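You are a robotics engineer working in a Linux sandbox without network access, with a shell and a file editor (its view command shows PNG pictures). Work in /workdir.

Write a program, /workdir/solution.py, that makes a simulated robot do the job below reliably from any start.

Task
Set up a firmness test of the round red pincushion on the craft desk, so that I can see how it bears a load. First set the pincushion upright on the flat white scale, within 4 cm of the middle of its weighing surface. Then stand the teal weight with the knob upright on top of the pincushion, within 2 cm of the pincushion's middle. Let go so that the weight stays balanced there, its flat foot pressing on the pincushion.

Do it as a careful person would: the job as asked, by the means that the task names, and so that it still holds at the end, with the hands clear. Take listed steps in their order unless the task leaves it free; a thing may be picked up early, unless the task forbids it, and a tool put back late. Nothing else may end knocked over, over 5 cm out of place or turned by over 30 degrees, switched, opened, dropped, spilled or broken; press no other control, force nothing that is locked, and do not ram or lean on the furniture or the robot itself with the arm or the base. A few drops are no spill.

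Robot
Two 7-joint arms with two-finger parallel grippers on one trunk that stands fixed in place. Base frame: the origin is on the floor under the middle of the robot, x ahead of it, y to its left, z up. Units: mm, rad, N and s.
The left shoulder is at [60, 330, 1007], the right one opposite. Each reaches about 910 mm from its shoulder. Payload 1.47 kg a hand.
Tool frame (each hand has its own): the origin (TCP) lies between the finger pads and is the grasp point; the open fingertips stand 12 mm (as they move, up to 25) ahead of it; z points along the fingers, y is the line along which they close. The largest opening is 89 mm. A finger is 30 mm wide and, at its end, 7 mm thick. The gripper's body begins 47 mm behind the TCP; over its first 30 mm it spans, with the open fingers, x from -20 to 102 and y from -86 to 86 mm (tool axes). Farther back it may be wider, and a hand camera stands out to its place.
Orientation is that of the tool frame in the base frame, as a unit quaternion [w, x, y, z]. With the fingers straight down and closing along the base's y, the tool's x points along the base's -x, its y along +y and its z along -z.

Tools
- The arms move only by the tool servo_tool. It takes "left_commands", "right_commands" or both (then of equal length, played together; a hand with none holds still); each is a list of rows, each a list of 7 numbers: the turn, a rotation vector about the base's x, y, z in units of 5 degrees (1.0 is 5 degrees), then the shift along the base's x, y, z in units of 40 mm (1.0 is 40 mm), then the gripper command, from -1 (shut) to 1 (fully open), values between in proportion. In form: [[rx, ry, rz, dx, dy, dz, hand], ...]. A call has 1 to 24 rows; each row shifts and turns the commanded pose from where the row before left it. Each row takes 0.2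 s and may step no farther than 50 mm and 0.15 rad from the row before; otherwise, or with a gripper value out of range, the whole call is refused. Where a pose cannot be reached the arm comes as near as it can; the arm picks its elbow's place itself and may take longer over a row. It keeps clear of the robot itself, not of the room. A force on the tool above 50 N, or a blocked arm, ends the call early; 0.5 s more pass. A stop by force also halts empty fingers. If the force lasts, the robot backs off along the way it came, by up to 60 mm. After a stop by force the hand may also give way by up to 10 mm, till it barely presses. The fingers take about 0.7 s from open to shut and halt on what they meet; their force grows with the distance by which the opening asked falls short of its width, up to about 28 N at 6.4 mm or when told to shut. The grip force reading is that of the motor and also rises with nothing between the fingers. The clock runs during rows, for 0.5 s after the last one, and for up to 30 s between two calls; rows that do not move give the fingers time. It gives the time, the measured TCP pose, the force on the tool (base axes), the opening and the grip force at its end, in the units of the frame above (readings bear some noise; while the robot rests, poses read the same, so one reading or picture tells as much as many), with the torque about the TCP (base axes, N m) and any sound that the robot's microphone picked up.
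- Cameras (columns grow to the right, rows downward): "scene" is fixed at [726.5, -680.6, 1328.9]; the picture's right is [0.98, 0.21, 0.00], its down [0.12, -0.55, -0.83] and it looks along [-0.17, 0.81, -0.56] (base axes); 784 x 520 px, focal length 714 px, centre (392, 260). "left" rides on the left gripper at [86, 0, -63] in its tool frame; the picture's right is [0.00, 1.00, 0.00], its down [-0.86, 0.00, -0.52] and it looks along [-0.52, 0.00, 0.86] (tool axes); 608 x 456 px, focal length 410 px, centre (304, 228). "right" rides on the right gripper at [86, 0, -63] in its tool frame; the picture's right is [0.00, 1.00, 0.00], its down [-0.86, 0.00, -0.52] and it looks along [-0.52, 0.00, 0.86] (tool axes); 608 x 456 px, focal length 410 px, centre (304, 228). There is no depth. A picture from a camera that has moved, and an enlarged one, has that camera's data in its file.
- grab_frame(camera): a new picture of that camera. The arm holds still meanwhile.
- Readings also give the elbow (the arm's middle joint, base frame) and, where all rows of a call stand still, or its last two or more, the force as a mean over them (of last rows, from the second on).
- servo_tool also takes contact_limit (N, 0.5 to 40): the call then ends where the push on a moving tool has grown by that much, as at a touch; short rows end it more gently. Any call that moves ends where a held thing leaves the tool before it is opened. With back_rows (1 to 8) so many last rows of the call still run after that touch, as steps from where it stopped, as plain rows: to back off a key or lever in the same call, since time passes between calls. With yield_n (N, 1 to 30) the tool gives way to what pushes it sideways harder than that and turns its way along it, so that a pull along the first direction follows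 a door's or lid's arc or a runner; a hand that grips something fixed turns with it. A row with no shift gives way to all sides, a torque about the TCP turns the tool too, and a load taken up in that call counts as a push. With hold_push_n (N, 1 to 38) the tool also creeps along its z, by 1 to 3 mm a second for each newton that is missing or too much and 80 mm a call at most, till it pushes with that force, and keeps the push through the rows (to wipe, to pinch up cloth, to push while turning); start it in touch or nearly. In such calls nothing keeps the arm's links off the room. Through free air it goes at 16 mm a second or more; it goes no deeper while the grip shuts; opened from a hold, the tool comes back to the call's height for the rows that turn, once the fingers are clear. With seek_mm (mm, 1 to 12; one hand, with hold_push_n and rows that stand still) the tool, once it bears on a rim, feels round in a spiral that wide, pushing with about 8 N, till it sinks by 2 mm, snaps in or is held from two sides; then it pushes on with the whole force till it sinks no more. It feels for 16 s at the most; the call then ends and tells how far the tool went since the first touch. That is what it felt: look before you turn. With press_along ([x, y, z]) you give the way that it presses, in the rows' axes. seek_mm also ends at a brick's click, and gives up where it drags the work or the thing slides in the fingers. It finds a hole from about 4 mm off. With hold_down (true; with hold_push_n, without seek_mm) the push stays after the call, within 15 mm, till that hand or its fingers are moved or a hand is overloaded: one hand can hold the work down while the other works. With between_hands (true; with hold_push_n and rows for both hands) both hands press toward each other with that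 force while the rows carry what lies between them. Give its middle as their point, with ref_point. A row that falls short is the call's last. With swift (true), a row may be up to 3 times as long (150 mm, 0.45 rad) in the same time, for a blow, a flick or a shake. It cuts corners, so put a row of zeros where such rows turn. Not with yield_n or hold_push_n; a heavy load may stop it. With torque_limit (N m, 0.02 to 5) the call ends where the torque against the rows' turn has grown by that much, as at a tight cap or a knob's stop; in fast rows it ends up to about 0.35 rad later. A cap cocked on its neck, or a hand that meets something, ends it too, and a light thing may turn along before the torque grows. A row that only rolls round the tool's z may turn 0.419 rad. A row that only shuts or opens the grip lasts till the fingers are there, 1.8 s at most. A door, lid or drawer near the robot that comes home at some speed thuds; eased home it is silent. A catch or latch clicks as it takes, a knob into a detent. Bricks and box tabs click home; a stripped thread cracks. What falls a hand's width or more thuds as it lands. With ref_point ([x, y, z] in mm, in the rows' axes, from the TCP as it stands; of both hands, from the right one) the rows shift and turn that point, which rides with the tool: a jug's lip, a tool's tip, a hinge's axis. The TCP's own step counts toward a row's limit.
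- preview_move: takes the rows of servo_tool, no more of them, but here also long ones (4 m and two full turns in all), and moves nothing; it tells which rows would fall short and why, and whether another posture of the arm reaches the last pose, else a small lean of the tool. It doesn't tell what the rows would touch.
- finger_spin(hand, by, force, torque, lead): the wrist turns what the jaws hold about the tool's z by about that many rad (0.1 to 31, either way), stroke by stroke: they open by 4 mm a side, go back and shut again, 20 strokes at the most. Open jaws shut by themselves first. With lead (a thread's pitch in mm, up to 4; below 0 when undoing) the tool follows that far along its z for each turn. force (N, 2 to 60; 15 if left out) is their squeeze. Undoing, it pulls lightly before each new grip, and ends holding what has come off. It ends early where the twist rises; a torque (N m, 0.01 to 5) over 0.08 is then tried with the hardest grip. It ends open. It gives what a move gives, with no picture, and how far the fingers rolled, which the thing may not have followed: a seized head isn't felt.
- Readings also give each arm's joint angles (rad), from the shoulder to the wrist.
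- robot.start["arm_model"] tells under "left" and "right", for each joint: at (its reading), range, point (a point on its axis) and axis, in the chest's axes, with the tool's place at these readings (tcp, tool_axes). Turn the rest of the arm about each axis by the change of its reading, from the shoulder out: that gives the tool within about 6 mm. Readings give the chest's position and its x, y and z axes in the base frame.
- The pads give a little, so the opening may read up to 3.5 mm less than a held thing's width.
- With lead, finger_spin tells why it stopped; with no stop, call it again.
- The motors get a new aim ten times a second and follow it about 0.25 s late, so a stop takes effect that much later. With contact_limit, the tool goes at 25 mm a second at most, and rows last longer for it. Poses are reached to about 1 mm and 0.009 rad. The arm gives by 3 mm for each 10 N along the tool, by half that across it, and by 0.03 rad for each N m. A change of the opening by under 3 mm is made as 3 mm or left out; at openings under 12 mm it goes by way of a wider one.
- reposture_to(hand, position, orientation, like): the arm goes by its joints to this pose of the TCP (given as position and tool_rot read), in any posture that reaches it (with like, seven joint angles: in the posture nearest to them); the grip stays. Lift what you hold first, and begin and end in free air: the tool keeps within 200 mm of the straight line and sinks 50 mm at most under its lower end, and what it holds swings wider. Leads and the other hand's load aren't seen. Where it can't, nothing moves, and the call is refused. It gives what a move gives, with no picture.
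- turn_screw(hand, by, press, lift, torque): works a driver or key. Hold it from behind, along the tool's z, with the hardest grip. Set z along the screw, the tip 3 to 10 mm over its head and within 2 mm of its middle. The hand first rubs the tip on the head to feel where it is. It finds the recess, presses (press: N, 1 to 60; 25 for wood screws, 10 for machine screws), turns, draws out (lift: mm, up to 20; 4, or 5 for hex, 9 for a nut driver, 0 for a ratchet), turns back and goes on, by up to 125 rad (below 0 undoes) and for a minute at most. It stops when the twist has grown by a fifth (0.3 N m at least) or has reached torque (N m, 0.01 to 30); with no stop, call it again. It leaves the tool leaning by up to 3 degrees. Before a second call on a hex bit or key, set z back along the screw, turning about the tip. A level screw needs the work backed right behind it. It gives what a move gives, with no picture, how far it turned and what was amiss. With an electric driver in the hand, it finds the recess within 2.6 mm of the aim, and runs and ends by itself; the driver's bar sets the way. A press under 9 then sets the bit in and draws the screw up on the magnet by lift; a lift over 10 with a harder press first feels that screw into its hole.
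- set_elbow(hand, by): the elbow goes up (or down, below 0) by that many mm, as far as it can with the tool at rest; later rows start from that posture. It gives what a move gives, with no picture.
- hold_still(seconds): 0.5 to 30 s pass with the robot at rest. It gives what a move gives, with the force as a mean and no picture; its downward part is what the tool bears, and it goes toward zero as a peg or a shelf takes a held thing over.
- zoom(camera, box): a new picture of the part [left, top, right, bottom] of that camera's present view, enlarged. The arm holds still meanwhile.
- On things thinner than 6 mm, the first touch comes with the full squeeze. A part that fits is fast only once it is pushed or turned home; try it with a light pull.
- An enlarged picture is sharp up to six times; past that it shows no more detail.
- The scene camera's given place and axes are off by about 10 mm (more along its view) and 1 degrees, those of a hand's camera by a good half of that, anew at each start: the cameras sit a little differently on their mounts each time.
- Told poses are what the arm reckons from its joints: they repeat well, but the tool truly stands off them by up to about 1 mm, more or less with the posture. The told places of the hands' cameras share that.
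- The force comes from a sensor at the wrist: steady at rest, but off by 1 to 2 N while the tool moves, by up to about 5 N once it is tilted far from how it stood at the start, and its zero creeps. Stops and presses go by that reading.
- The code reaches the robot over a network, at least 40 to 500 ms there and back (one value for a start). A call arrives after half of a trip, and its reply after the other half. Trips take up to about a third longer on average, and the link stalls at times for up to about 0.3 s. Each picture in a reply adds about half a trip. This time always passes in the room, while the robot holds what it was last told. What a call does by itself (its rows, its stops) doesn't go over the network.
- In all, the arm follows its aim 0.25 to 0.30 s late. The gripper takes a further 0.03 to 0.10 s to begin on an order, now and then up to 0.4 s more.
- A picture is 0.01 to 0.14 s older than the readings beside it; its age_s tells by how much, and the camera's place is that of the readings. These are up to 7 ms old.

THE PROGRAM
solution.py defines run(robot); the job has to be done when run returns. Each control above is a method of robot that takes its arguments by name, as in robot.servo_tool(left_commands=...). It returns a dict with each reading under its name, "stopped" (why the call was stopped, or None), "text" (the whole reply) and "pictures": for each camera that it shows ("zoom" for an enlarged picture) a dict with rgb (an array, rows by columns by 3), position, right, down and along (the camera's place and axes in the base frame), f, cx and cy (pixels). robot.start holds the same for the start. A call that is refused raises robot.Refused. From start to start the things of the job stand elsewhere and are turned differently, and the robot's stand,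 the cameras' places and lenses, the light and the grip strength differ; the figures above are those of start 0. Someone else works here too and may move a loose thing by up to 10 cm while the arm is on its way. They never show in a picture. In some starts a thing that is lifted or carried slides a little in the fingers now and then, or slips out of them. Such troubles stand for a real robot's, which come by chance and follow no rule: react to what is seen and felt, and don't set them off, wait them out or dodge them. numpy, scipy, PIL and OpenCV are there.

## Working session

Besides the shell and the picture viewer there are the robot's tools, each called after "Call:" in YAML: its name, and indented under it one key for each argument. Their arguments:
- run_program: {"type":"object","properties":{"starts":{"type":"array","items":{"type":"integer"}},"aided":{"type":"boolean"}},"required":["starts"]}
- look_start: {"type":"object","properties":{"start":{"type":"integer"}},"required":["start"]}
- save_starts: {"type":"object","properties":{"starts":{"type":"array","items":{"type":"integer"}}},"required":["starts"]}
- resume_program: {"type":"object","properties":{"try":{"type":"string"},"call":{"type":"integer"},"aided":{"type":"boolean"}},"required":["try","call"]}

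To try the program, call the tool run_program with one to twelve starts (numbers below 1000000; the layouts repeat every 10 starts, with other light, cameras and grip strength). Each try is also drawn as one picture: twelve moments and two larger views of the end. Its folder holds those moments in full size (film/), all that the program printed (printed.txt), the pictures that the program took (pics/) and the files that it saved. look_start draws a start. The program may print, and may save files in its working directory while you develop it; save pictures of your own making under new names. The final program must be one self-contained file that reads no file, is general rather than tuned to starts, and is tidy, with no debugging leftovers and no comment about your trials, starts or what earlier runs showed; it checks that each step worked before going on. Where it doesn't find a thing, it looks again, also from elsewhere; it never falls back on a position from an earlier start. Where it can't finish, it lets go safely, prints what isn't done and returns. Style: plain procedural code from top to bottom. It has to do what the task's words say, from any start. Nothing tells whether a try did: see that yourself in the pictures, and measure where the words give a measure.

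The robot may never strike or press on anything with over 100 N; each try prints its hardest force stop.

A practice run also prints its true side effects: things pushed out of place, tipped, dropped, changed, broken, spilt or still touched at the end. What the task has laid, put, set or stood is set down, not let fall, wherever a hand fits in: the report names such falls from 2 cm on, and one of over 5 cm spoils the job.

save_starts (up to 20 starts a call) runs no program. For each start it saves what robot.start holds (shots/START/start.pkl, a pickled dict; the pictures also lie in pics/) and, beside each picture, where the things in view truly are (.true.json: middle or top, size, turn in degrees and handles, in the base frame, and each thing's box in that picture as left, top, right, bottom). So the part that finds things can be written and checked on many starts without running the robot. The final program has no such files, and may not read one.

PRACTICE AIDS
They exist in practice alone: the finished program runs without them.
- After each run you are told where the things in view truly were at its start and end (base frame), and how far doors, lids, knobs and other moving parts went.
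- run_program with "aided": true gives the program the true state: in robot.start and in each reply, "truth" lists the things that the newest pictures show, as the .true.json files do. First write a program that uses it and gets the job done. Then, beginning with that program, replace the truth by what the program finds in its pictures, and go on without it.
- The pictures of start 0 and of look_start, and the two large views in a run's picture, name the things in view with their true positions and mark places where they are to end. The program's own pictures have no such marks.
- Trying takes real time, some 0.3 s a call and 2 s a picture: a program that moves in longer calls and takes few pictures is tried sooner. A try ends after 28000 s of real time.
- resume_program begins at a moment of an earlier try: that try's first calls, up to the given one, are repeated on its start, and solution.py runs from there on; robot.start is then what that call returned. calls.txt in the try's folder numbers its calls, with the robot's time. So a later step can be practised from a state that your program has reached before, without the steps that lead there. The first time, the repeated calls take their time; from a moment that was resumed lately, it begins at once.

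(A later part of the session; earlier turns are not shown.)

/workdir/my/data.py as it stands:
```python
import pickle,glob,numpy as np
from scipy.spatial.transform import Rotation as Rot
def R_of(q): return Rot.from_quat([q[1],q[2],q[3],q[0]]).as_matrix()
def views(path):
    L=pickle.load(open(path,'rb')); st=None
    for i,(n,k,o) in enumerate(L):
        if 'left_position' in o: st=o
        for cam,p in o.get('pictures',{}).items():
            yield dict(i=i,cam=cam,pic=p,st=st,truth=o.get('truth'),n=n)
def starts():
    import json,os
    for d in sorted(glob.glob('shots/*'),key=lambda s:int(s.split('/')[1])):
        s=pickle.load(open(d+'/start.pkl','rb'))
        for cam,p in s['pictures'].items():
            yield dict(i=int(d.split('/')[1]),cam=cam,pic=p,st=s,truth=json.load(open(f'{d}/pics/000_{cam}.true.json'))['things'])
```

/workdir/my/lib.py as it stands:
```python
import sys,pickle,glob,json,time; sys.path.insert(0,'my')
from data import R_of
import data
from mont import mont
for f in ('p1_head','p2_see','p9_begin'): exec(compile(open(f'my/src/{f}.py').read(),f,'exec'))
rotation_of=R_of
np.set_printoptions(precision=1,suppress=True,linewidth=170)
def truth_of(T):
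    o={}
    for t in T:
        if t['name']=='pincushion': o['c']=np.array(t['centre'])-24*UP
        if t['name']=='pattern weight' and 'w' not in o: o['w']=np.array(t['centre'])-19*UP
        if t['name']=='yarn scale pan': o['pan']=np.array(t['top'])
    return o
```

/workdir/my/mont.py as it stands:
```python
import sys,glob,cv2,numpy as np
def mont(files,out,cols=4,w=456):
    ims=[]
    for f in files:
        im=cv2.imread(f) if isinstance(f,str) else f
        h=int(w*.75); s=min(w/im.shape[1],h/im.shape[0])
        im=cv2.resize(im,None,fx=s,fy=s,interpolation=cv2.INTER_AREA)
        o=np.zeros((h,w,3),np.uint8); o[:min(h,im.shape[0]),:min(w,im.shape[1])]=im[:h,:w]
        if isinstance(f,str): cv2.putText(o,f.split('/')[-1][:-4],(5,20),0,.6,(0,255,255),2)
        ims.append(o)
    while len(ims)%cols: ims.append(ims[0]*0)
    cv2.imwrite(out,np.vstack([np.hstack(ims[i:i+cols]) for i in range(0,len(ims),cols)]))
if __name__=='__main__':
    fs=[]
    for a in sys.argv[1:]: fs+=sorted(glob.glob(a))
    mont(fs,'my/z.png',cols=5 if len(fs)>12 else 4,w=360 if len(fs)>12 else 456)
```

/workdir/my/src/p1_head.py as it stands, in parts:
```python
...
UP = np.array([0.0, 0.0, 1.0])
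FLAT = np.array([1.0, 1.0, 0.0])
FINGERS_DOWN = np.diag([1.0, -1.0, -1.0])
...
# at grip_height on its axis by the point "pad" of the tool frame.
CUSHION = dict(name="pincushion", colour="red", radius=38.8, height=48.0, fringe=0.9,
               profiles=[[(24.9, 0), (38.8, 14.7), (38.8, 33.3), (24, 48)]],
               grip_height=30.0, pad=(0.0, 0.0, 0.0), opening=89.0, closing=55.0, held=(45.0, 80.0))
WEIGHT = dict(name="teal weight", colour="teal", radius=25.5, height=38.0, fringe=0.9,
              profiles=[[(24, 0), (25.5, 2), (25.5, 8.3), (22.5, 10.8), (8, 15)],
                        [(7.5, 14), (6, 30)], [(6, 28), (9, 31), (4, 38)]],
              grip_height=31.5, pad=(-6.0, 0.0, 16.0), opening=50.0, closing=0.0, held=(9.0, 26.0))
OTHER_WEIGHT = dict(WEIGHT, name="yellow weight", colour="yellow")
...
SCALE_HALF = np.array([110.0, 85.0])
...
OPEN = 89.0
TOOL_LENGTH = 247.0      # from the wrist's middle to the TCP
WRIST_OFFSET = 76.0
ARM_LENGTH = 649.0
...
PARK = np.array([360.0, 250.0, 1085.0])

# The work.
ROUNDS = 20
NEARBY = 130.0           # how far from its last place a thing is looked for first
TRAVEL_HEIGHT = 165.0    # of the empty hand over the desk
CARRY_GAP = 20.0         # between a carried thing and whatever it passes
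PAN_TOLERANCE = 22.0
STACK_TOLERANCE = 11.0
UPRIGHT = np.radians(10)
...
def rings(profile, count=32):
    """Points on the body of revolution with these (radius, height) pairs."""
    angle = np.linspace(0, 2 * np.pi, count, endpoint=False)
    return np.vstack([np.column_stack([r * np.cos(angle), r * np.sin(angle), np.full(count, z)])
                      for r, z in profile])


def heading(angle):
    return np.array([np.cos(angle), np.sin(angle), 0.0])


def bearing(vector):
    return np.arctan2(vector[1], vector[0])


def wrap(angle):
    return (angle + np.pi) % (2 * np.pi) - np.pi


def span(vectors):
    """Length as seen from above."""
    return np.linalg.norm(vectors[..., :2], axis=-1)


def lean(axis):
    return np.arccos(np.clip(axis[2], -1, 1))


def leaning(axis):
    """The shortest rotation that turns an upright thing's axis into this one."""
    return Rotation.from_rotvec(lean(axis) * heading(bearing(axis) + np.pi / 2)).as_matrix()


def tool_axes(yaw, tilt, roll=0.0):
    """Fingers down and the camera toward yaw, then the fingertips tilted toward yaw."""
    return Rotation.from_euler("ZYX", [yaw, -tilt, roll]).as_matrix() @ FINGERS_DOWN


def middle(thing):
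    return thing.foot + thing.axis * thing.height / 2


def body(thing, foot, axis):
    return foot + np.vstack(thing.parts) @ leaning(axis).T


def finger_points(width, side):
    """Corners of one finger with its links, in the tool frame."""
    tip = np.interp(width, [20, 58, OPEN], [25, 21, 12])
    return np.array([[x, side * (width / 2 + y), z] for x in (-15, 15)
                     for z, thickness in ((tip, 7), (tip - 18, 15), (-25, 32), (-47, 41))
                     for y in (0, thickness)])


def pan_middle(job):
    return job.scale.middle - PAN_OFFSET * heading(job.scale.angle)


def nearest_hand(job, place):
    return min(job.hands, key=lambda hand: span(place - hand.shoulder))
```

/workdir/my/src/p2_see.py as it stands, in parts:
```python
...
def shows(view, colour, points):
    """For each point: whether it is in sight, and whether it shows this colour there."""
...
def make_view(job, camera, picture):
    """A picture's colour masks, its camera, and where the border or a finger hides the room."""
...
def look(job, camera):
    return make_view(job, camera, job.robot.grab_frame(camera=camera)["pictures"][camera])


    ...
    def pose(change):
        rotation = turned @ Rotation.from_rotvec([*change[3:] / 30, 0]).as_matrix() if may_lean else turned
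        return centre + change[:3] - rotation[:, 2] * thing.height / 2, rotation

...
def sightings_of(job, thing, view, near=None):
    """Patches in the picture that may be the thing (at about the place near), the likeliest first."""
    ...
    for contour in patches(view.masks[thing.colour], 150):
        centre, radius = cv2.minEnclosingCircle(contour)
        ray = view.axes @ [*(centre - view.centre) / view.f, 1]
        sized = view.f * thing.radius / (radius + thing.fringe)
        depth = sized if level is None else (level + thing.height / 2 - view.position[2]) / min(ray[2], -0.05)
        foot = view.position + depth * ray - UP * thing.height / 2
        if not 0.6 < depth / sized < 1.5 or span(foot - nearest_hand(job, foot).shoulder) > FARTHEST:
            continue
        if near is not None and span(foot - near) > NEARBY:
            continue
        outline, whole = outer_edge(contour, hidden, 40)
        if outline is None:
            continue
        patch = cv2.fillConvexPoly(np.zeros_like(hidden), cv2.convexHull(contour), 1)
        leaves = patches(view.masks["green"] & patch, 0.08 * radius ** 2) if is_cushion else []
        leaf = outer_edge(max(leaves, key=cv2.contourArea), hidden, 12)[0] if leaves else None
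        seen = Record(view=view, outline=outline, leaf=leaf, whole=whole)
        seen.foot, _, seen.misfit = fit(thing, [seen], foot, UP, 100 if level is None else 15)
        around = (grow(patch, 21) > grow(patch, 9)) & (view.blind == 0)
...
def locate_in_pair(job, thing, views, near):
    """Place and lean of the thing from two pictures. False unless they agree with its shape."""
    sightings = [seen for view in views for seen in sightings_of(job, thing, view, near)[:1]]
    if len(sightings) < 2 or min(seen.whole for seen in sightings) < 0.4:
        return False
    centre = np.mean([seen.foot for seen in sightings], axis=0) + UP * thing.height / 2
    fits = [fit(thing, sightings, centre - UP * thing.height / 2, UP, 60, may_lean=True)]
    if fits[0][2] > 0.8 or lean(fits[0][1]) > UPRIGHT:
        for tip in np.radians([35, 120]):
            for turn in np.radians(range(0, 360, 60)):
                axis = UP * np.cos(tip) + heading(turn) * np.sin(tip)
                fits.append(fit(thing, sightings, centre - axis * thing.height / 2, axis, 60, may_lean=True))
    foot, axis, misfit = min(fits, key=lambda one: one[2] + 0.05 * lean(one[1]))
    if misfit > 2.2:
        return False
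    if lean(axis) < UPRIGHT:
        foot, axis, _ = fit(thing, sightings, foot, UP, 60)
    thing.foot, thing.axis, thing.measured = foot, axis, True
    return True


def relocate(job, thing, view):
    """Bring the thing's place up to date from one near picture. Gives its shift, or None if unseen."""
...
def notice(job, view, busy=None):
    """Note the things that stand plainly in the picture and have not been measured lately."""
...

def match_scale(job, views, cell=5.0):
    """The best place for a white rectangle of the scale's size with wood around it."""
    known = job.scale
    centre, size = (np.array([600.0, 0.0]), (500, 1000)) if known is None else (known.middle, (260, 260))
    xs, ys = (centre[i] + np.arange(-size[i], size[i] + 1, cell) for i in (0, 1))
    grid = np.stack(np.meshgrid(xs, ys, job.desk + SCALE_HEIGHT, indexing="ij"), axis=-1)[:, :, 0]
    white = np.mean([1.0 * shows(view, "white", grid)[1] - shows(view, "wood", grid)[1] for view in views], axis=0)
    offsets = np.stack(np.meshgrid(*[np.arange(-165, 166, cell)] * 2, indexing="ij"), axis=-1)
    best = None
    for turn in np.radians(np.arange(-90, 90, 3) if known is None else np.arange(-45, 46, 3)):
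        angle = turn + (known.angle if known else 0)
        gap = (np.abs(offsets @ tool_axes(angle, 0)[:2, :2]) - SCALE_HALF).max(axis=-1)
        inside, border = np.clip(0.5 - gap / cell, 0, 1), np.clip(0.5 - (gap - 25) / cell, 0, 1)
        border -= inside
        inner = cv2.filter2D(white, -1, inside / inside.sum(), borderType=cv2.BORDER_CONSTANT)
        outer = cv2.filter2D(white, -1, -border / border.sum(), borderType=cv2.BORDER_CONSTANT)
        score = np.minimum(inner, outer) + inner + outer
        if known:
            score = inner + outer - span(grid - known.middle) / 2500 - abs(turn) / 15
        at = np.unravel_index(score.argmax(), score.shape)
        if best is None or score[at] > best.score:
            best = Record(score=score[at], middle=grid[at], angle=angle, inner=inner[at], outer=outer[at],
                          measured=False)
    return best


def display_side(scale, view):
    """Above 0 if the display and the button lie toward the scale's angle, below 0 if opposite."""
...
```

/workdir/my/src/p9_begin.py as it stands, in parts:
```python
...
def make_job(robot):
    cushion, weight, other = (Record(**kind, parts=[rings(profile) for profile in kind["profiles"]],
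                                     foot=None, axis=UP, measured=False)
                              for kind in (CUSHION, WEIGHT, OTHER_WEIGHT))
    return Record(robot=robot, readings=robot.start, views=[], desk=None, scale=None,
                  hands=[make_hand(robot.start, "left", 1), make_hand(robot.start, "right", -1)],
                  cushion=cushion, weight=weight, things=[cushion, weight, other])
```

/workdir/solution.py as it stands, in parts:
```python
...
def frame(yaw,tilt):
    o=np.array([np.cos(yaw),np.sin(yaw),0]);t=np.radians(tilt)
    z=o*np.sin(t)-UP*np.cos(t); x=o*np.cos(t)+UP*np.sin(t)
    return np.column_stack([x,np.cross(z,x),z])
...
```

```bash
cd /workdir/my/src; python - <<'EOF'
p='p1_head.py'; s=open(p).read()
s=s.replace("fringe=0.9,\n               profiles=[[(24.9","fringe=0.9, rough=1.3,\n               profiles=[[(24.9")
s=s.replace("radius=25.5, height=38.0, fringe=0.9,","radius=25.5, height=38.0, fringe=0.9, rough=0.6,")
s=s.replace("opening=50.0, closing=0.0","opening=40.0, closing=0.0").replace("grip_height=30.0","grip_height=31.0")
open(p,'w').write(s)
p='p2_see.py'; s=open(p).read()
s=s.replace("if fits[0][2] > 0.8 or","if fits[0][2] > thing.rough or")
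s=s.replace("        if near is not None and span(foot - near) > NEARBY:\n            continue\n","        if (near is not None and span(foot - near) > NEARBY) or not LEVELS[0] < foot[2] < LEVELS[1]:\n            continue\n")
open(p,'w').write(s)
p='p1_head.py'; s=open(p).read()
s=s.replace("# The work.\n","# The work.\nLEVELS = (670.0, 1000.0)  # heights at which a thing on a desk may stand\n")
open(p,'w').write(s)
EOF
cat > p3_move.py <<'EOF'
# ---------------------------------------------------------------- moving

def rotation_of(quaternion):
    return Rotation.from_quat([*quaternion[1:], quaternion[0]]).as_matrix()


def tool_pose(job, hand):
    return np.array(job.readings[f"{hand.name}_position"]), rotation_of(job.readings[f"{hand.name}_tool_rot"])


def wrist_angles(hand, position, rotation, twist=0.0):
    """Yaw, tilt and roll of a tool pose; the yaw is counted the way the last joint can turn."""
    yaw, pitch, roll = Rotation.from_matrix(rotation @ FINGERS_DOWN).as_euler("ZYX")
    central = bearing(position - hand.shoulder) + twist
    return np.array([central + wrap(yaw - central), -pitch, roll])


def rows_through(job, hand, poses, width, step, turn=0.13):
    position, rotation = tool_pose(job, hand)
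    twist = hand.roll_sense * job.readings[f"{hand.name}_joint angles"][6]
    angles, rows = wrist_angles(hand, position, rotation, twist), []
    for end, end_rotation in poses:
        shift, change = end - position, wrist_angles(hand, end, end_rotation) - angles
        count = int(np.ceil(max(1, np.linalg.norm(shift) / step, np.abs(change).sum() / turn)))
        for k in range(1, count + 1):
            before, rotation = rotation, tool_axes(*(angles + change * k / count))
            turning = Rotation.from_matrix(rotation @ before.T).as_rotvec() / np.radians(5)
            rows.append([*turning.tolist(), *(shift / count / 40).tolist(), 2 * width / OPEN - 1])
        position, angles = end, angles + change
    return rows


def move(job, hand, poses, width, step=40.0, **limits):
    """Lead the tool through the poses. True if it came to the last one without a stop."""
    rows, hand.parked = rows_through(job, hand, poses, width, step), False
    for first in range(0, len(rows), 24):
        job.readings = job.robot.servo_tool(**{f"{hand.name}_commands": rows[first:first + 24]}, **limits)
        if job.readings["stopped"]:
            return False
    return np.linalg.norm(tool_pose(job, hand)[0] - poses[-1][0]) < 5


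def set_fingers(job, hand, width):
    job.readings = job.robot.servo_tool(**{f"{hand.name}_commands": [[0] * 6 + [2 * width / OPEN - 1]] * 3})


def holding(job, hand, thing):
    width, force = job.readings[f"{hand.name}_width"], job.readings[f"{hand.name}_grip_force"]
    return thing.held[0] < width < thing.held[1] and force > 3


def overhead(job, hand, position, rotation):
    """Poses that lead to this one above everything that stands on the desk."""
    here, now = tool_pose(job, hand)
    safe = here[2] if job.desk is None else job.desk + TRAVEL_HEIGHT
    return [(here + UP * max(safe - here[2], 0), now),
            (position + UP * max(safe - position[2], 0), rotation), (position, rotation)]


def park(job, hand):
    if not hand.parked:
        move(job, hand, overhead(job, hand, PARK * [1, hand.side, 1], tool_axes(0, 0)), OPEN)
        hand.parked = True


def travel(job, hand, position, rotation):
    for other in job.hands:
        if other is not hand:
            park(job, other)
    return move(job, hand, overhead(job, hand, position, rotation), OPEN)


def let_go(job, hand, width):
    """Open the fingers and draw them back the way they came."""
    if abs(job.readings[f"{hand.name}_width"] - width) > 2:
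        set_fingers(job, hand, width)
    position, rotation = tool_pose(job, hand)
    move(job, hand, [(position - 75 * rotation[:, 2], rotation)], width, step=15)


# ---------------------------------------------------------------- looking

def look_at(job, place, aside, height):
    """A picture of the place from above and from this far aside, toward the robot's middle."""
    hand = nearest_hand(job, place)
    yaw = bearing(place - hand.shoulder)
    rotation = tool_axes(yaw, np.radians(45))
    camera = place + height * (UP - 0.33 * heading(yaw)) - aside * hand.side * heading(yaw + np.pi / 2)
    travel(job, hand, camera - rotation @ hand.camera.position, rotation)
    return look(job, hand.name)


def overviews(job):
    """Pictures of the desk, as many as are asked for: the scene camera's, then each hand's."""
    for hand in job.hands:
        park(job, hand)
    yield look(job, "scene")
    for hand in job.hands:
        for yaw in np.radians([10, -35, 55]) * hand.side:
            travel(job, hand, hand.home * FLAT + UP * PARK[2], tool_axes(yaw, np.radians(55)))
            yield look(job, hand.name)


def measure(job, thing, guess):
    """Look at the guessed place from two sides. True if the thing is there."""
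    views, desk = [], job.desk
    if desk is None:
        job.desk = guess[2]
    for aside in (-60, 130):
        views.append(look_at(job, guess, aside, 265))
        sightings = sightings_of(job, thing, views[-1], guess)
        if not sightings:
            break
        guess = sightings[0].foot
    found = len(views) == 2 and locate_in_pair(job, thing, views, guess)
    job.desk = body(thing, thing.foot, thing.axis)[:, 2].min() if found and desk is None else desk
    if found:
        for other in job.things:
            if not other.measured and other.foot is not None and span(other.foot - guess) < NEARBY:
                locate_in_pair(job, other, views, other.foot)
        for view in views:
            notice(job, view)
    return found


def find(job, thing):
    """Measure the thing where it was last, or else wherever a search shows something like it."""
    if thing.measured or (thing.foot is not None and measure(job, thing, thing.foot)):
        return True
    for view in overviews(job):
        for seen in sightings_of(job, thing, view)[:2]:
            if measure(job, thing, seen.foot):
                return True
    return False


def measure_scale(job, guess):
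    """Look at the guessed place from above. True if the scale is there."""
    for _ in range(2):
        view = look_at(job, guess.middle, 0, 340)
        notice(job, view)
        found = match_scale(job, view, guess)
        if found.inner < 0.45 or found.outer < 0.3:
            return False
        shift, guess = span(found.middle - guess.middle), found
        if shift < 45:
            break
    if display_side(guess, view) < 0:
        guess.angle += np.pi
    job.scale = guess
    return True


def find_scale(job):
    """Measure the scale where it was last, or else wherever a search shows something like it."""
    if job.scale is not None and measure_scale(job, job.scale):
        return True
    for view in overviews(job):
        guess = match_scale(job, view)
        if guess.inner > 0.35 and guess.outer > 0.2 and measure_scale(job, guess):
            return True
    return False


EOF
cat > p4_plan.py <<'EOF'
# ---------------------------------------------------------------- planning

def hand_points(width):
    """Points all over the fingers, the palm, the camera and the wrist, in the tool frame."""
    points = []
    for side in (-1, 1):
        corners = finger_points(width, side)
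        points += [corners, corners[:8] * [0, 1, 1], (corners[:-2] + corners[2:]) / 2]
    for box in ([(-20, 20), (-width / 2 - 41, width / 2 + 41), (-77, -47)], [(20, 102), (-22, 22), (-85, -47)],
                [(-45, 45), (-60, 60), (-250, -77)], [(-62, -45), (-18, 18), (-135, -90)]):
        ticks = [np.linspace(low, high, int((high - low) / 30) + 2) for low, high in box]
        points.append(np.stack(np.meshgrid(*ticks), axis=-1).reshape(-1, 3))
    return np.vstack(points)


def obstacles(job, points, busy):
    """For the scale and each thing but the busy one: the points' level distance from it, and its top."""
    local = np.abs((points - job.scale.middle) @ tool_axes(job.scale.angle, 0)[:, :2]) - SCALE_HALF
    yield span(np.maximum(local, 0)), job.scale.middle[2]
    for thing in job.things:
        if thing is not busy and thing.foot is not None:
            shape = body(thing, thing.foot, thing.axis)
            yield span(points - middle(thing)) - span(shape - middle(thing)).max(), shape[:, 2].max()


def bare_desk(job, places, radius):
    """For each place: whether the pictures so far mostly showed plain wood all around it."""
    points = (places * FLAT + UP * job.desk)[:, None] + rings([(radius, 0), (radius / 2, 0)], 10)
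    in_sight, wood = np.sum([shows(view, "wood", points) for view in job.views], axis=0)
    return (wood >= 0.5 * np.maximum(in_sight, 1)).all(axis=1)


def reach_left(hand, position, rotation):
    """How much farther the arm could stretch at this pose."""
    to_wrist = position - TOOL_LENGTH * rotation[:, 2] - hand.shoulder
    along = to_wrist @ rotation[:, 2]
    return ARM_LENGTH - np.hypot(along, np.linalg.norm(to_wrist - along * rotation[:, 2]) - WRIST_OFFSET)


def pose_merit(job, hand, thing, position, rotation, floor):
    """How well a hand can work at this pose, over a thing that stands at the level floor; None if not."""
    reach = min(reach_left(hand, position + UP * rise, rotation) for rise in (0, 25))
    if reach < 2:
        return None
    points = position + hand_points(thing.opening) @ rotation.T
    points = np.vstack([points - back * rotation[:, 2] for back in (0, 15, 45)])
    room = min((np.maximum(gap, points[:, 2] - top).min() for gap, top in obstacles(job, points, thing)
                if top > floor + 6), default=np.inf)
    if room < 1 or points[:, 2].min() < floor + 1:
        return None
    return min(reach, 30) + 3 * min(room, 15)


def hold_pose(job, hand, thing, foot, axis, tilt):
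    """The best pose for the hand to hold the thing in at this place, with this tilt against its axis."""
    options, floor = [], body(thing, foot, axis)[:, 2].min()
    for turn in (0, 15, -15, 30, -30, 50, -50, 70, -70, 90, -90):
        rotation = leaning(axis) @ tool_axes(bearing(foot - hand.shoulder) + np.radians(turn), np.radians(tilt))
        position = foot + thing.grip_height * axis - rotation @ thing.pad
        merit = pose_merit(job, hand, thing, position, rotation, floor)
        if merit is not None:
            options.append(Record(position=position, rotation=rotation, merit=merit - abs(turn) / 6))
    return max(options, key=lambda option: option.merit, default=None)


def plans_between(job, thing, foot, axis, goal):
    """The ways for one hand to take the thing from here to the goal, the best first."""
    plans = []
    for hand in job.hands:
        for tilt in (0, 10, 20, 25, 30, 35, 40, 45, 50, 55, 60):
            pick = hold_pose(job, hand, thing, foot, axis, tilt)
            place = pick and hold_pose(job, hand, thing, goal, UP, tilt)
            if place:
                plans.append(Record(hand=hand, tilt=tilt, pick=pick, place=place, final=False,
                                    merit=pick.merit + place.merit - abs(tilt - 30) / 2))
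    return sorted(plans, key=lambda plan: -plan.merit)


def goal_of(job, thing):
    return pan_middle(job) if thing is job.cushion else job.cushion.foot + UP * job.cushion.height


def free_spots(job, thing):
    """Bare places on the desk near the thing's way to the scale, those in easy reach first."""
    ticks = np.arange(-400, 401, 20)
    spots = (thing.foot * FLAT + UP * job.desk) + np.stack(np.meshgrid(ticks, ticks, 0), axis=-1).reshape(-1, 3)
    way = np.linspace(thing.foot, pan_middle(job), 12)
    astray = span(spots[:, None] - way).min(axis=1)
    room = np.min([gap for gap, _ in obstacles(job, spots, thing)], axis=0) - thing.radius
    stretch = np.max([span(spots - hand.shoulder) for hand in job.hands], axis=0)
    cost = np.maximum(stretch, 780) + astray / 2 + span(spots - thing.foot) / 5 - np.minimum(room, 60)
    order = [i for i in np.argsort(cost) if astray[i] < 260 and room[i] > 25]
    return spots[order][bare_desk(job, spots[order], thing.radius + 25)]


def plans_to_spot(job, thing):
    """The ways to a free spot from which one of the hands can take the thing on to the scale."""
    for spot in free_spots(job, thing)[:40:2]:
        plans = plans_between(job, thing, thing.foot, thing.axis, spot)
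        if plans and plans_between(job, thing, spot, UP, pan_middle(job) + UP * 48 * (thing is job.weight)):
            return plans
    return []


def first_feasible(job, plans):
    """The first of the plans whose poses the arm's own preview passes."""
    for plan in plans[:8]:
        hand, pick, place = plan.hand, plan.pick, plan.place
        poses = [(pick.position - 130 * pick.rotation[:, 2], pick.rotation), (pick.position, pick.rotation),
                 (place.position + UP * CARRY_GAP, place.rotation), (place.position, place.rotation)]
        rows = rows_through(job, hand, poses, OPEN, step=300, turn=0.6)
        for other in job.hands:
            if other is not hand:
                park(job, other)
        if f"{hand.name} hand would fall short" not in job.robot.preview_move(**{f"{hand.name}_commands": rows}):
            return plan
    return None


def route(job, hand, thing, start, end):
    """Corners of a way from start to end that leads round the other things where the desk has room."""
    length, along = span(end - start), heading(bearing(end - start))
    across, corners = np.cross(UP, along), []
    for other in job.things:
        if other is thing or other.foot is None:
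            continue
        gap, offset = thing.radius + other.radius + 45, (other.foot - start) @ across
        if 30 < (other.foot - start) @ along < length - 70 and abs(offset) < gap:
            sides = other.foot * FLAT + np.outer([-1, 1] if offset > 0 else [1, -1], gap * across)
            farthest = max(span(start - hand.shoulder), span(end - hand.shoulder))
            corners += list(sides[bare_desk(job, sides, 35) & (span(sides - hand.shoulder) < farthest)][:1])
    return np.array([start, *sorted(corners, key=lambda corner: corner @ along), end]) * FLAT


EOF
cat > p5_work.py <<'EOF'
# ---------------------------------------------------------------- handling

def pick_up(job, thing, plan):
    """Come up to the thing, look once more, and grip it. True if it is in the hand."""
    hand, rotation, planned = plan.hand, plan.pick.rotation, thing.foot
    if not (travel(job, hand, plan.pick.position - 130 * rotation[:, 2], rotation)
            and move(job, hand, [(plan.pick.position - 55 * rotation[:, 2], rotation)], thing.opening, step=20)):
        return False
    view = look(job, hand.name)
    notice(job, view, busy=thing)
    shift = relocate(job, thing, view)
    if shift is None or shift > 12:
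        print(f"The {thing.name} is no longer where it was; looking again.")
        return False
    position = plan.pick.position + thing.foot - planned
    if not move(job, hand, [(position, rotation)], thing.opening, step=8, contact_limit=5):
        return False
    set_fingers(job, hand, thing.closing)
    plan.origin = Record(position=position, rotation=rotation)
    plan.load = (body(thing, thing.foot, thing.axis) - position) @ rotation
    return holding(job, hand, thing)


def carry(job, thing, plan, target, short=0.0):
    """Carry the thing low over the desk to above the target, or to this much short of it."""
    hand = plan.hand
    start, rotation = tool_pose(job, hand)
    corners = route(job, hand, thing, start, target.position)
    marks = np.r_[0, np.cumsum(span(np.diff(corners, axis=0)))] + 1e-3 * np.arange(len(corners))
    end = max(marks[-1] - short, 0)
    first, last = wrist_angles(hand, start, rotation), wrist_angles(hand, target.position, target.rotation)
    shape = np.vstack([plan.load, hand_points(thing.held[1])])
    places, rotations, heights = [], [], []
    for mark in np.linspace(0, end, int(end / 18) + 2):
        places.append(np.array([np.interp(mark, marks, corners[:, i]) for i in range(3)]))
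        rotations.append(tool_axes(*(first + (last - first) * mark / marks[-1])))
        points = places[-1] + shape @ rotations[-1].T
        tops = [np.where(gap < 12, top, job.desk) for gap, top in obstacles(job, points, thing)]
        heights.append((np.max(tops, axis=0) - points[:, 2]).max() + CARRY_GAP)
    poses = [(place + UP * max(heights[max(i - 1, 0):i + 2]), rotations[i]) for i, place in enumerate(places)]
    return move(job, hand, poses, thing.closing, step=20) and holding(job, hand, thing)


def set_down(job, thing, hand, target):
    """Lower the thing until it touches; an early touch has to be felt twice. True if it rests there."""
    for _ in range(2):
        move(job, hand, [(target.position - 12 * UP, target.rotation)], thing.closing, step=3, contact_limit=3)
        if not job.readings["stopped"] or not holding(job, hand, thing):
            return False
        if tool_pose(job, hand)[0][2] < target.position[2] + 5:
            break
    return True


def deliver(job, thing, plan):
    """Carry the thing to its place, look at that on the way, and set it down. True if it rests there."""
    hand, place = plan.hand, plan.place
    if plan.final:
        if not carry(job, thing, plan, place, short=85):
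            return False
        view = look(job, hand.name)
        if thing is job.cushion:
            job.scale = match_scale(job, view, job.scale)
        else:
            relocate(job, job.cushion, view)
        place = hold_pose(job, hand, thing, goal_of(job, thing), UP, plan.tilt)
    return place is not None and carry(job, thing, plan, place) and set_down(job, thing, hand, place)


def carry_out(job, thing, plan):
    """One try at the plan. It ends with the hand empty and clear, however it went."""
    hand = plan.hand
    job.busy = (thing, plan)
    if pick_up(job, thing, plan):
        if not deliver(job, thing, plan):
            if holding(job, hand, thing):
                print(f"The {thing.name} could not be set down there; putting it back.")
                if carry(job, thing, plan, plan.origin):
                    set_down(job, thing, hand, plan.origin)
            else:
                print(f"The {thing.name} slipped out of the hand; looking for it.")
        position, rotation = tool_pose(job, hand)
        thing.foot, thing.axis = position + rotation @ thing.pad - UP * thing.grip_height, UP
    let_go(job, hand, thing.opening)
    job.busy = None
    for one in job.things:
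        one.measured = False


def bring(job, thing, aside=False):
    """One try at taking the thing to its goal, or else to a free spot. False if there is no way."""
    plan = None if aside else first_feasible(job, plans_between(job, thing, thing.foot, thing.axis,
                                                                goal_of(job, thing)))
    if plan:
        plan.final = True
    plan = plan or first_feasible(job, plans_to_spot(job, thing))
    if plan:
        carry_out(job, thing, plan)
    return plan is not None


# ---------------------------------------------------------------- the job

def stands_at(thing, goal, tolerance):
    return span(thing.foot - goal) < tolerance and abs(thing.foot[2] - goal[2]) < 10 and lean(thing.axis) < UPRIGHT


def work(job):
    """Take the next open step until none is left. Gives what kept the job from being done, or None."""
    cushion, weight = job.cushion, job.weight
    for _ in range(ROUNDS):
        if not find(job, cushion):
            return "the pincushion was not found"
        if not find_scale(job):
            return "the scale was not found"
        job.cushion_set = stands_at(cushion, pan_middle(job), PAN_TOLERANCE)
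        if job.cushion_set:
            if not find(job, weight):
                return "the teal weight was not found"
            if stands_at(weight, goal_of(job, weight), STACK_TOLERANCE):
                return None
            if not (bring(job, weight) or (span(weight.foot - cushion.foot) < NEARBY and bring(job, cushion, True))):
                return "no hand can take the teal weight to the pincushion"
            continue
        near = weight.foot is not None and min(span(weight.foot - cushion.foot),
                                               span(weight.foot - pan_middle(job))) < NEARBY
        near = near and find(job, weight)
        in_way = near and (span(weight.foot - cushion.foot) < 45 or span(weight.foot - pan_middle(job)) < 80)
        if not ((not in_way and bring(job, cushion)) or (near and bring(job, weight, True))):
            return "no hand can take the pincushion to the scale"
    return "too many tries went wrong"


EOF
cat > p9_run.py <<'EOF'
def survey(job):
    """Rough places of the things from the pictures at the start."""
    views = {camera: make_view(job, camera, picture) for camera, picture in job.robot.start["pictures"].items()}
    for seen in sightings_of(job, job.cushion, views["scene"])[:1]:
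        job.desk = seen.foot[2]
        notice(job, views["scene"])
        job.cushion.foot, job.scale = seen.foot, match_scale(job, views["scene"])
        job.desk = None


def run(robot):
    job = make_job(robot)
    survey(job)
    try:
        for hand in job.hands:
            park(job, hand)
        problem = work(job)
    except robot.Refused as refusal:
        problem = f"the robot refused a call ({refusal})"
        if job.busy:
            thing, plan = job.busy
            if holding(job, plan.hand, thing) and carry(job, thing, plan, plan.origin):
                set_down(job, thing, plan.hand, plan.origin)
            let_go(job, plan.hand, thing.opening)
    for hand in job.hands:
        park(job, hand)
    if problem is None:
        print("Done: the pincushion stands on the scale, and the teal weight on the pincushion.")
    else:
        print("Not done:", "" if job.cushion_set else "the pincushion is not known to stand on the scale, and",
              f"the teal weight is not known to stand on the pincushion: {problem}.")
EOF
python - <<'EOF'
p='p2_see.py'; s=open(p).read()
s=s.replace('''def match_scale(job, views, cell=5.0):
    """The best place for a white rectangle of the scale's size with wood around it."""
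    known = job.scale
''','''def match_scale(job, view, known=None, cell=5.0):
    """The best place for a white rectangle of the scale's size with wood around it, near the known one."""
''')
s=s.replace('''    white = np.mean([1.0 * shows(view, "white", grid)[1] - shows(view, "wood", grid)[1] for view in views], axis=0)
''','''    white = 1.0 * shows(view, "white", grid)[1] - shows(view, "wood", grid)[1]
''')
s=s.replace(''', outer=outer[at],
                          measured=False)''',''', outer=outer[at])''')
open(p,'w').write(s)
p='p9_begin.py'; s=open(p).read()
s=s.replace("desk=None, scale=None,","desk=None, scale=None, busy=None, cushion_set=False,")
open(p,'w').write(s)
EOF
cd /workdir; cat > my/dbg.py <<'EOF'


import pickle as _pk, time as _time
np.set_printoptions(precision=0, suppress=True, linewidth=170)
_T = []
def _trace(name, show):
    f = globals()[name]
    def g(*a, **k):
        r = f(*a, **k)
        t = show(r, *a, **k)
        if t: _T.append(f"[{a[0].readings['time_s']:.0f}s #{len(a[0].robot.log)-1}] {name} {t}")
        return r
    globals()[name] = g
_trace('locate_in_pair', lambda r, job, th, *a: f"{th.colour} {r} {th.foot} lean {np.degrees(lean(th.axis)):.0f}")
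_trace('measure', lambda r, job, th, g: None if r else f"{th.colour} FAILED at {g}")
_trace('relocate', lambda r, job, th, v: f"{th.colour} {r and round(r,1)} {th.foot}")
_trace('match_scale', lambda r, job, *a: f"{r.middle} {np.degrees(r.angle):.0f} in {r.inner:.2f} out {r.outer:.2f}")
_trace('first_feasible', lambda r, job, P: f"{len(P)} plans " + (f"#{[p is r for p in P].index(True)} {r.hand.name} tilt {r.tilt} merit {r.pick.merit:.0f} {r.place.merit:.0f} to {r.place.position}" if r else 'none'))
_trace('move', lambda r, job, h, P, *a, **k: None if r else f"{h.name} {tool_pose(job,h)[0]-P[-1][0]} {str(job.readings['stopped'])[:60]}")
_trace('set_down', lambda r, job, th, h, t: f"{r} {np.round(tool_pose(job,h)[0]-t.position,1).tolist()}")
_trace('pick_up', lambda r, job, th, p: f"{r} w {job.readings[p.hand.name+'_width']} f {job.readings[p.hand.name+'_grip_force']}")
_trace('route', lambda r, *a: f"{r[1:-1]}" if len(r) > 2 else None)
_run = run
class _Log:
    def __init__(s, r): s.r = r; s.start = r.start; s.Refused = r.Refused; s.log = [('start', {}, r.start)]
    def __getattr__(s, n):
        def f(**k):
            o = getattr(s.r, n)(**k); s.log.append((n, k, o)); return o
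        return f
def run(robot):
    L = _Log(robot)
    try: _run(L)
    finally:
        _pk.dump(L.log, open('log.pkl', 'wb')); open('trace.txt', 'w').write('\n'.join(_T) + '\n')
EOF
cat > my/build.sh <<'EOF'
cd /workdir/my/src; cat p1_head.py p2_see.py p3_move.py p4_plan.py p5_work.py p9_begin.py p9_run.py > ../final.py
cd /workdir; cat my/final.py "$@" > solution.py; python -m py_compile solution.py; wc -l my/final.py
EOF
sed -i "s/for f in ('p1_head','p2_see','p9_begin')/for f in ('p1_head','p2_see','p3_move','p4_plan','p5_work','p9_begin','p9_run')/" my/lib.py
bash my/build.sh my/dbg.py
```

```text
862 my/final.py
```

Call:
run_program:
  starts: [0]

```text
start 0: the program ran to its end; ended at 193 s after 118 calls; force stops 0; side effects: none; picture: runs/006_start0/film.png
truly, at the start (base frame, mm): pincushion middle [852.0, -33.0, 784.0], turned -71.0 degrees; yarn scale pan top [700.0, 115.0, 778.0], turned -180.0 degrees; pattern weight middle [618.0, -213.0, 779.0], turned 168.0 degrees; yarn scale tare button middle [645.0, 219.0, 779.0], slid to -0.0 (shut 0.0, open 2.0); yarn scale middle [700.0, 133.0, 769.0], turned -180.0 degrees
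truly, at the end (base frame, mm): pincushion middle [700.0, 127.0, 802.0], turned -63.0 degrees; yarn scale pan top [700.0, 115.0, 778.0], turned -180.0 degrees; pattern weight middle [699.0, 128.0, 845.0], turned -175.0 degrees; yarn scale tare button middle [645.0, 219.0, 779.0], slid to -0.0 (shut 0.0, open 2.0)
truly, parts that move: yarn scale tare button slides from 0 (shut) to 2 (open) mm: -0 at the start, -0 to -0 on the way, -0 at the end
The teal weight slipped out of the hand; looking for it.
The teal weight slipped out of the hand; looking for it.
Done: the pincushion stands on the scale, and the teal weight on the pincushion.
```

```bash
cd /workdir; cat runs/006_start0/trace.txt; python my/mont.py 'runs/006_start0/pics/*.png'; python -c "
import pickle
L=pickle.load(open('runs/006_start0/log.pkl','rb'))
print([ {k:v for k,v in o.items()} for n,k,o in L if n=='preview_move'][0])"
```

```text
[0s #0] match_scale [710. 125. 790.] -90 in 0.94 out 0.82
[20s #8] locate_in_pair red True [853. -33. 761.] lean 0
[26s #11] match_scale [705. 130. 779.] -90 in 0.91 out 0.92
[29s #13] first_feasible 9 plans #0 right tilt 50 merit 74 75 to [705. 112. 810.]
[34s #16] relocate red 1.1 [853. -34. 761.]
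[39s #18] pick_up True w 58.3 f 13.2
[42s #20] match_scale [720.  80. 779.] 99 in 0.07 out 0.29
[46s #22] move right [ 1.  0. 12.] stopped in row 9 (right hand): the force on the tool changed
[46s #22] set_down True [0.6, 0.1, 0.4]
[58s #29] locate_in_pair red True [725.  60. 779.] lean 0
[60s #31] match_scale [705. 130. 779.] 90 in 0.74 out 0.87
[62s #33] match_scale [700. 130. 779.] 90 in 0.75 out 0.87
[62s #34] first_feasible 20 plans #0 left tilt 30 merit 75 75 to [700. 148. 810.]
[66s #37] relocate red 2.5 [723.  61. 778.]
[71s #39] pick_up True w 57.6 f 11.6
[72s #41] match_scale [700. 110. 779.] 270 in 0.06 out 0.30
[76s #43] move left [-0. -1. 12.] stopped in row 9 (left hand): the force on the tool changed 
[76s #43] set_down True [-0.1, -0.7, 0.4]
[83s #49] locate_in_pair red True [703. 125. 780.] lean 0
[85s #51] match_scale [700. 130. 779.] 270 in 0.74 out 0.87
[93s #56] locate_in_pair teal True [ 620. -213.  761.] lean 0
[93s #56] locate_in_pair yellow True [ 701. -237.  763.] lean 0
[96s #58] first_feasible 18 plans #0 left tilt 30 merit 75 75 to [700. 125. 876.]
[102s #61] relocate teal 2.2 [ 619. -215.  761.]
[106s #63] pick_up True w 19.4 f 28.1
[108s #64] move left [ -39. -158.  -18.] stopped in row 7 (left hand): the held thing left the tool; 
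[116s #70] locate_in_pair red True [703. 125. 779.] lean 0
[118s #72] match_scale [700. 130. 779.] 450 in 0.72 out 0.90
[127s #77] locate_in_pair teal True [ 632. -167.  760.] lean 0
[127s #77] locate_in_pair yellow True [ 702. -237.  760.] lean 0
[130s #79] first_feasible 19 plans #0 left tilt 30 merit 75 75 to [701. 126. 875.]
[135s #82] relocate teal 3.0 [ 630. -169.  760.]
[140s #84] pick_up True w 18.7 f 27.9
[142s #85] move left [-22. -88. -18.] stopped in row 10 (left hand): the held thing left the tool;
[150s #91] locate_in_pair red True [703. 125. 779.] lean 0
[152s #93] match_scale [700. 130. 779.] 450 in 0.72 out 0.90
[160s #97] move right [  57. -144.   10.] None
[160s #98] locate_in_pair teal True [649. -93. 760.] lean 0
[164s #100] first_feasible 19 plans #0 left tilt 30 merit 75 75 to [701. 125. 875.]
[169s #103] relocate teal 3.5 [648. -97. 760.]
[173s #105] pick_up True w 18.4 f 28.5
[176s #107] relocate red 4.8 [701. 126. 775.]
[180s #109] move left [ 0.  1. 15.] stopped in row 8 (left hand): the force on the tool changed 
[180s #109] set_down True [0.4, 0.8, 2.8]
[188s #115] locate_in_pair red True [703. 125. 779.] lean 0
[188s #115] locate_in_pair teal True [702. 126. 828.] lean 0
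[190s #117] match_scale [700. 130. 779.] 450 in 0.74 out 0.87
{'stopped': None, 'text': 'every row is in reach', 'every row is in reach': '', 'pictures': {}}
```

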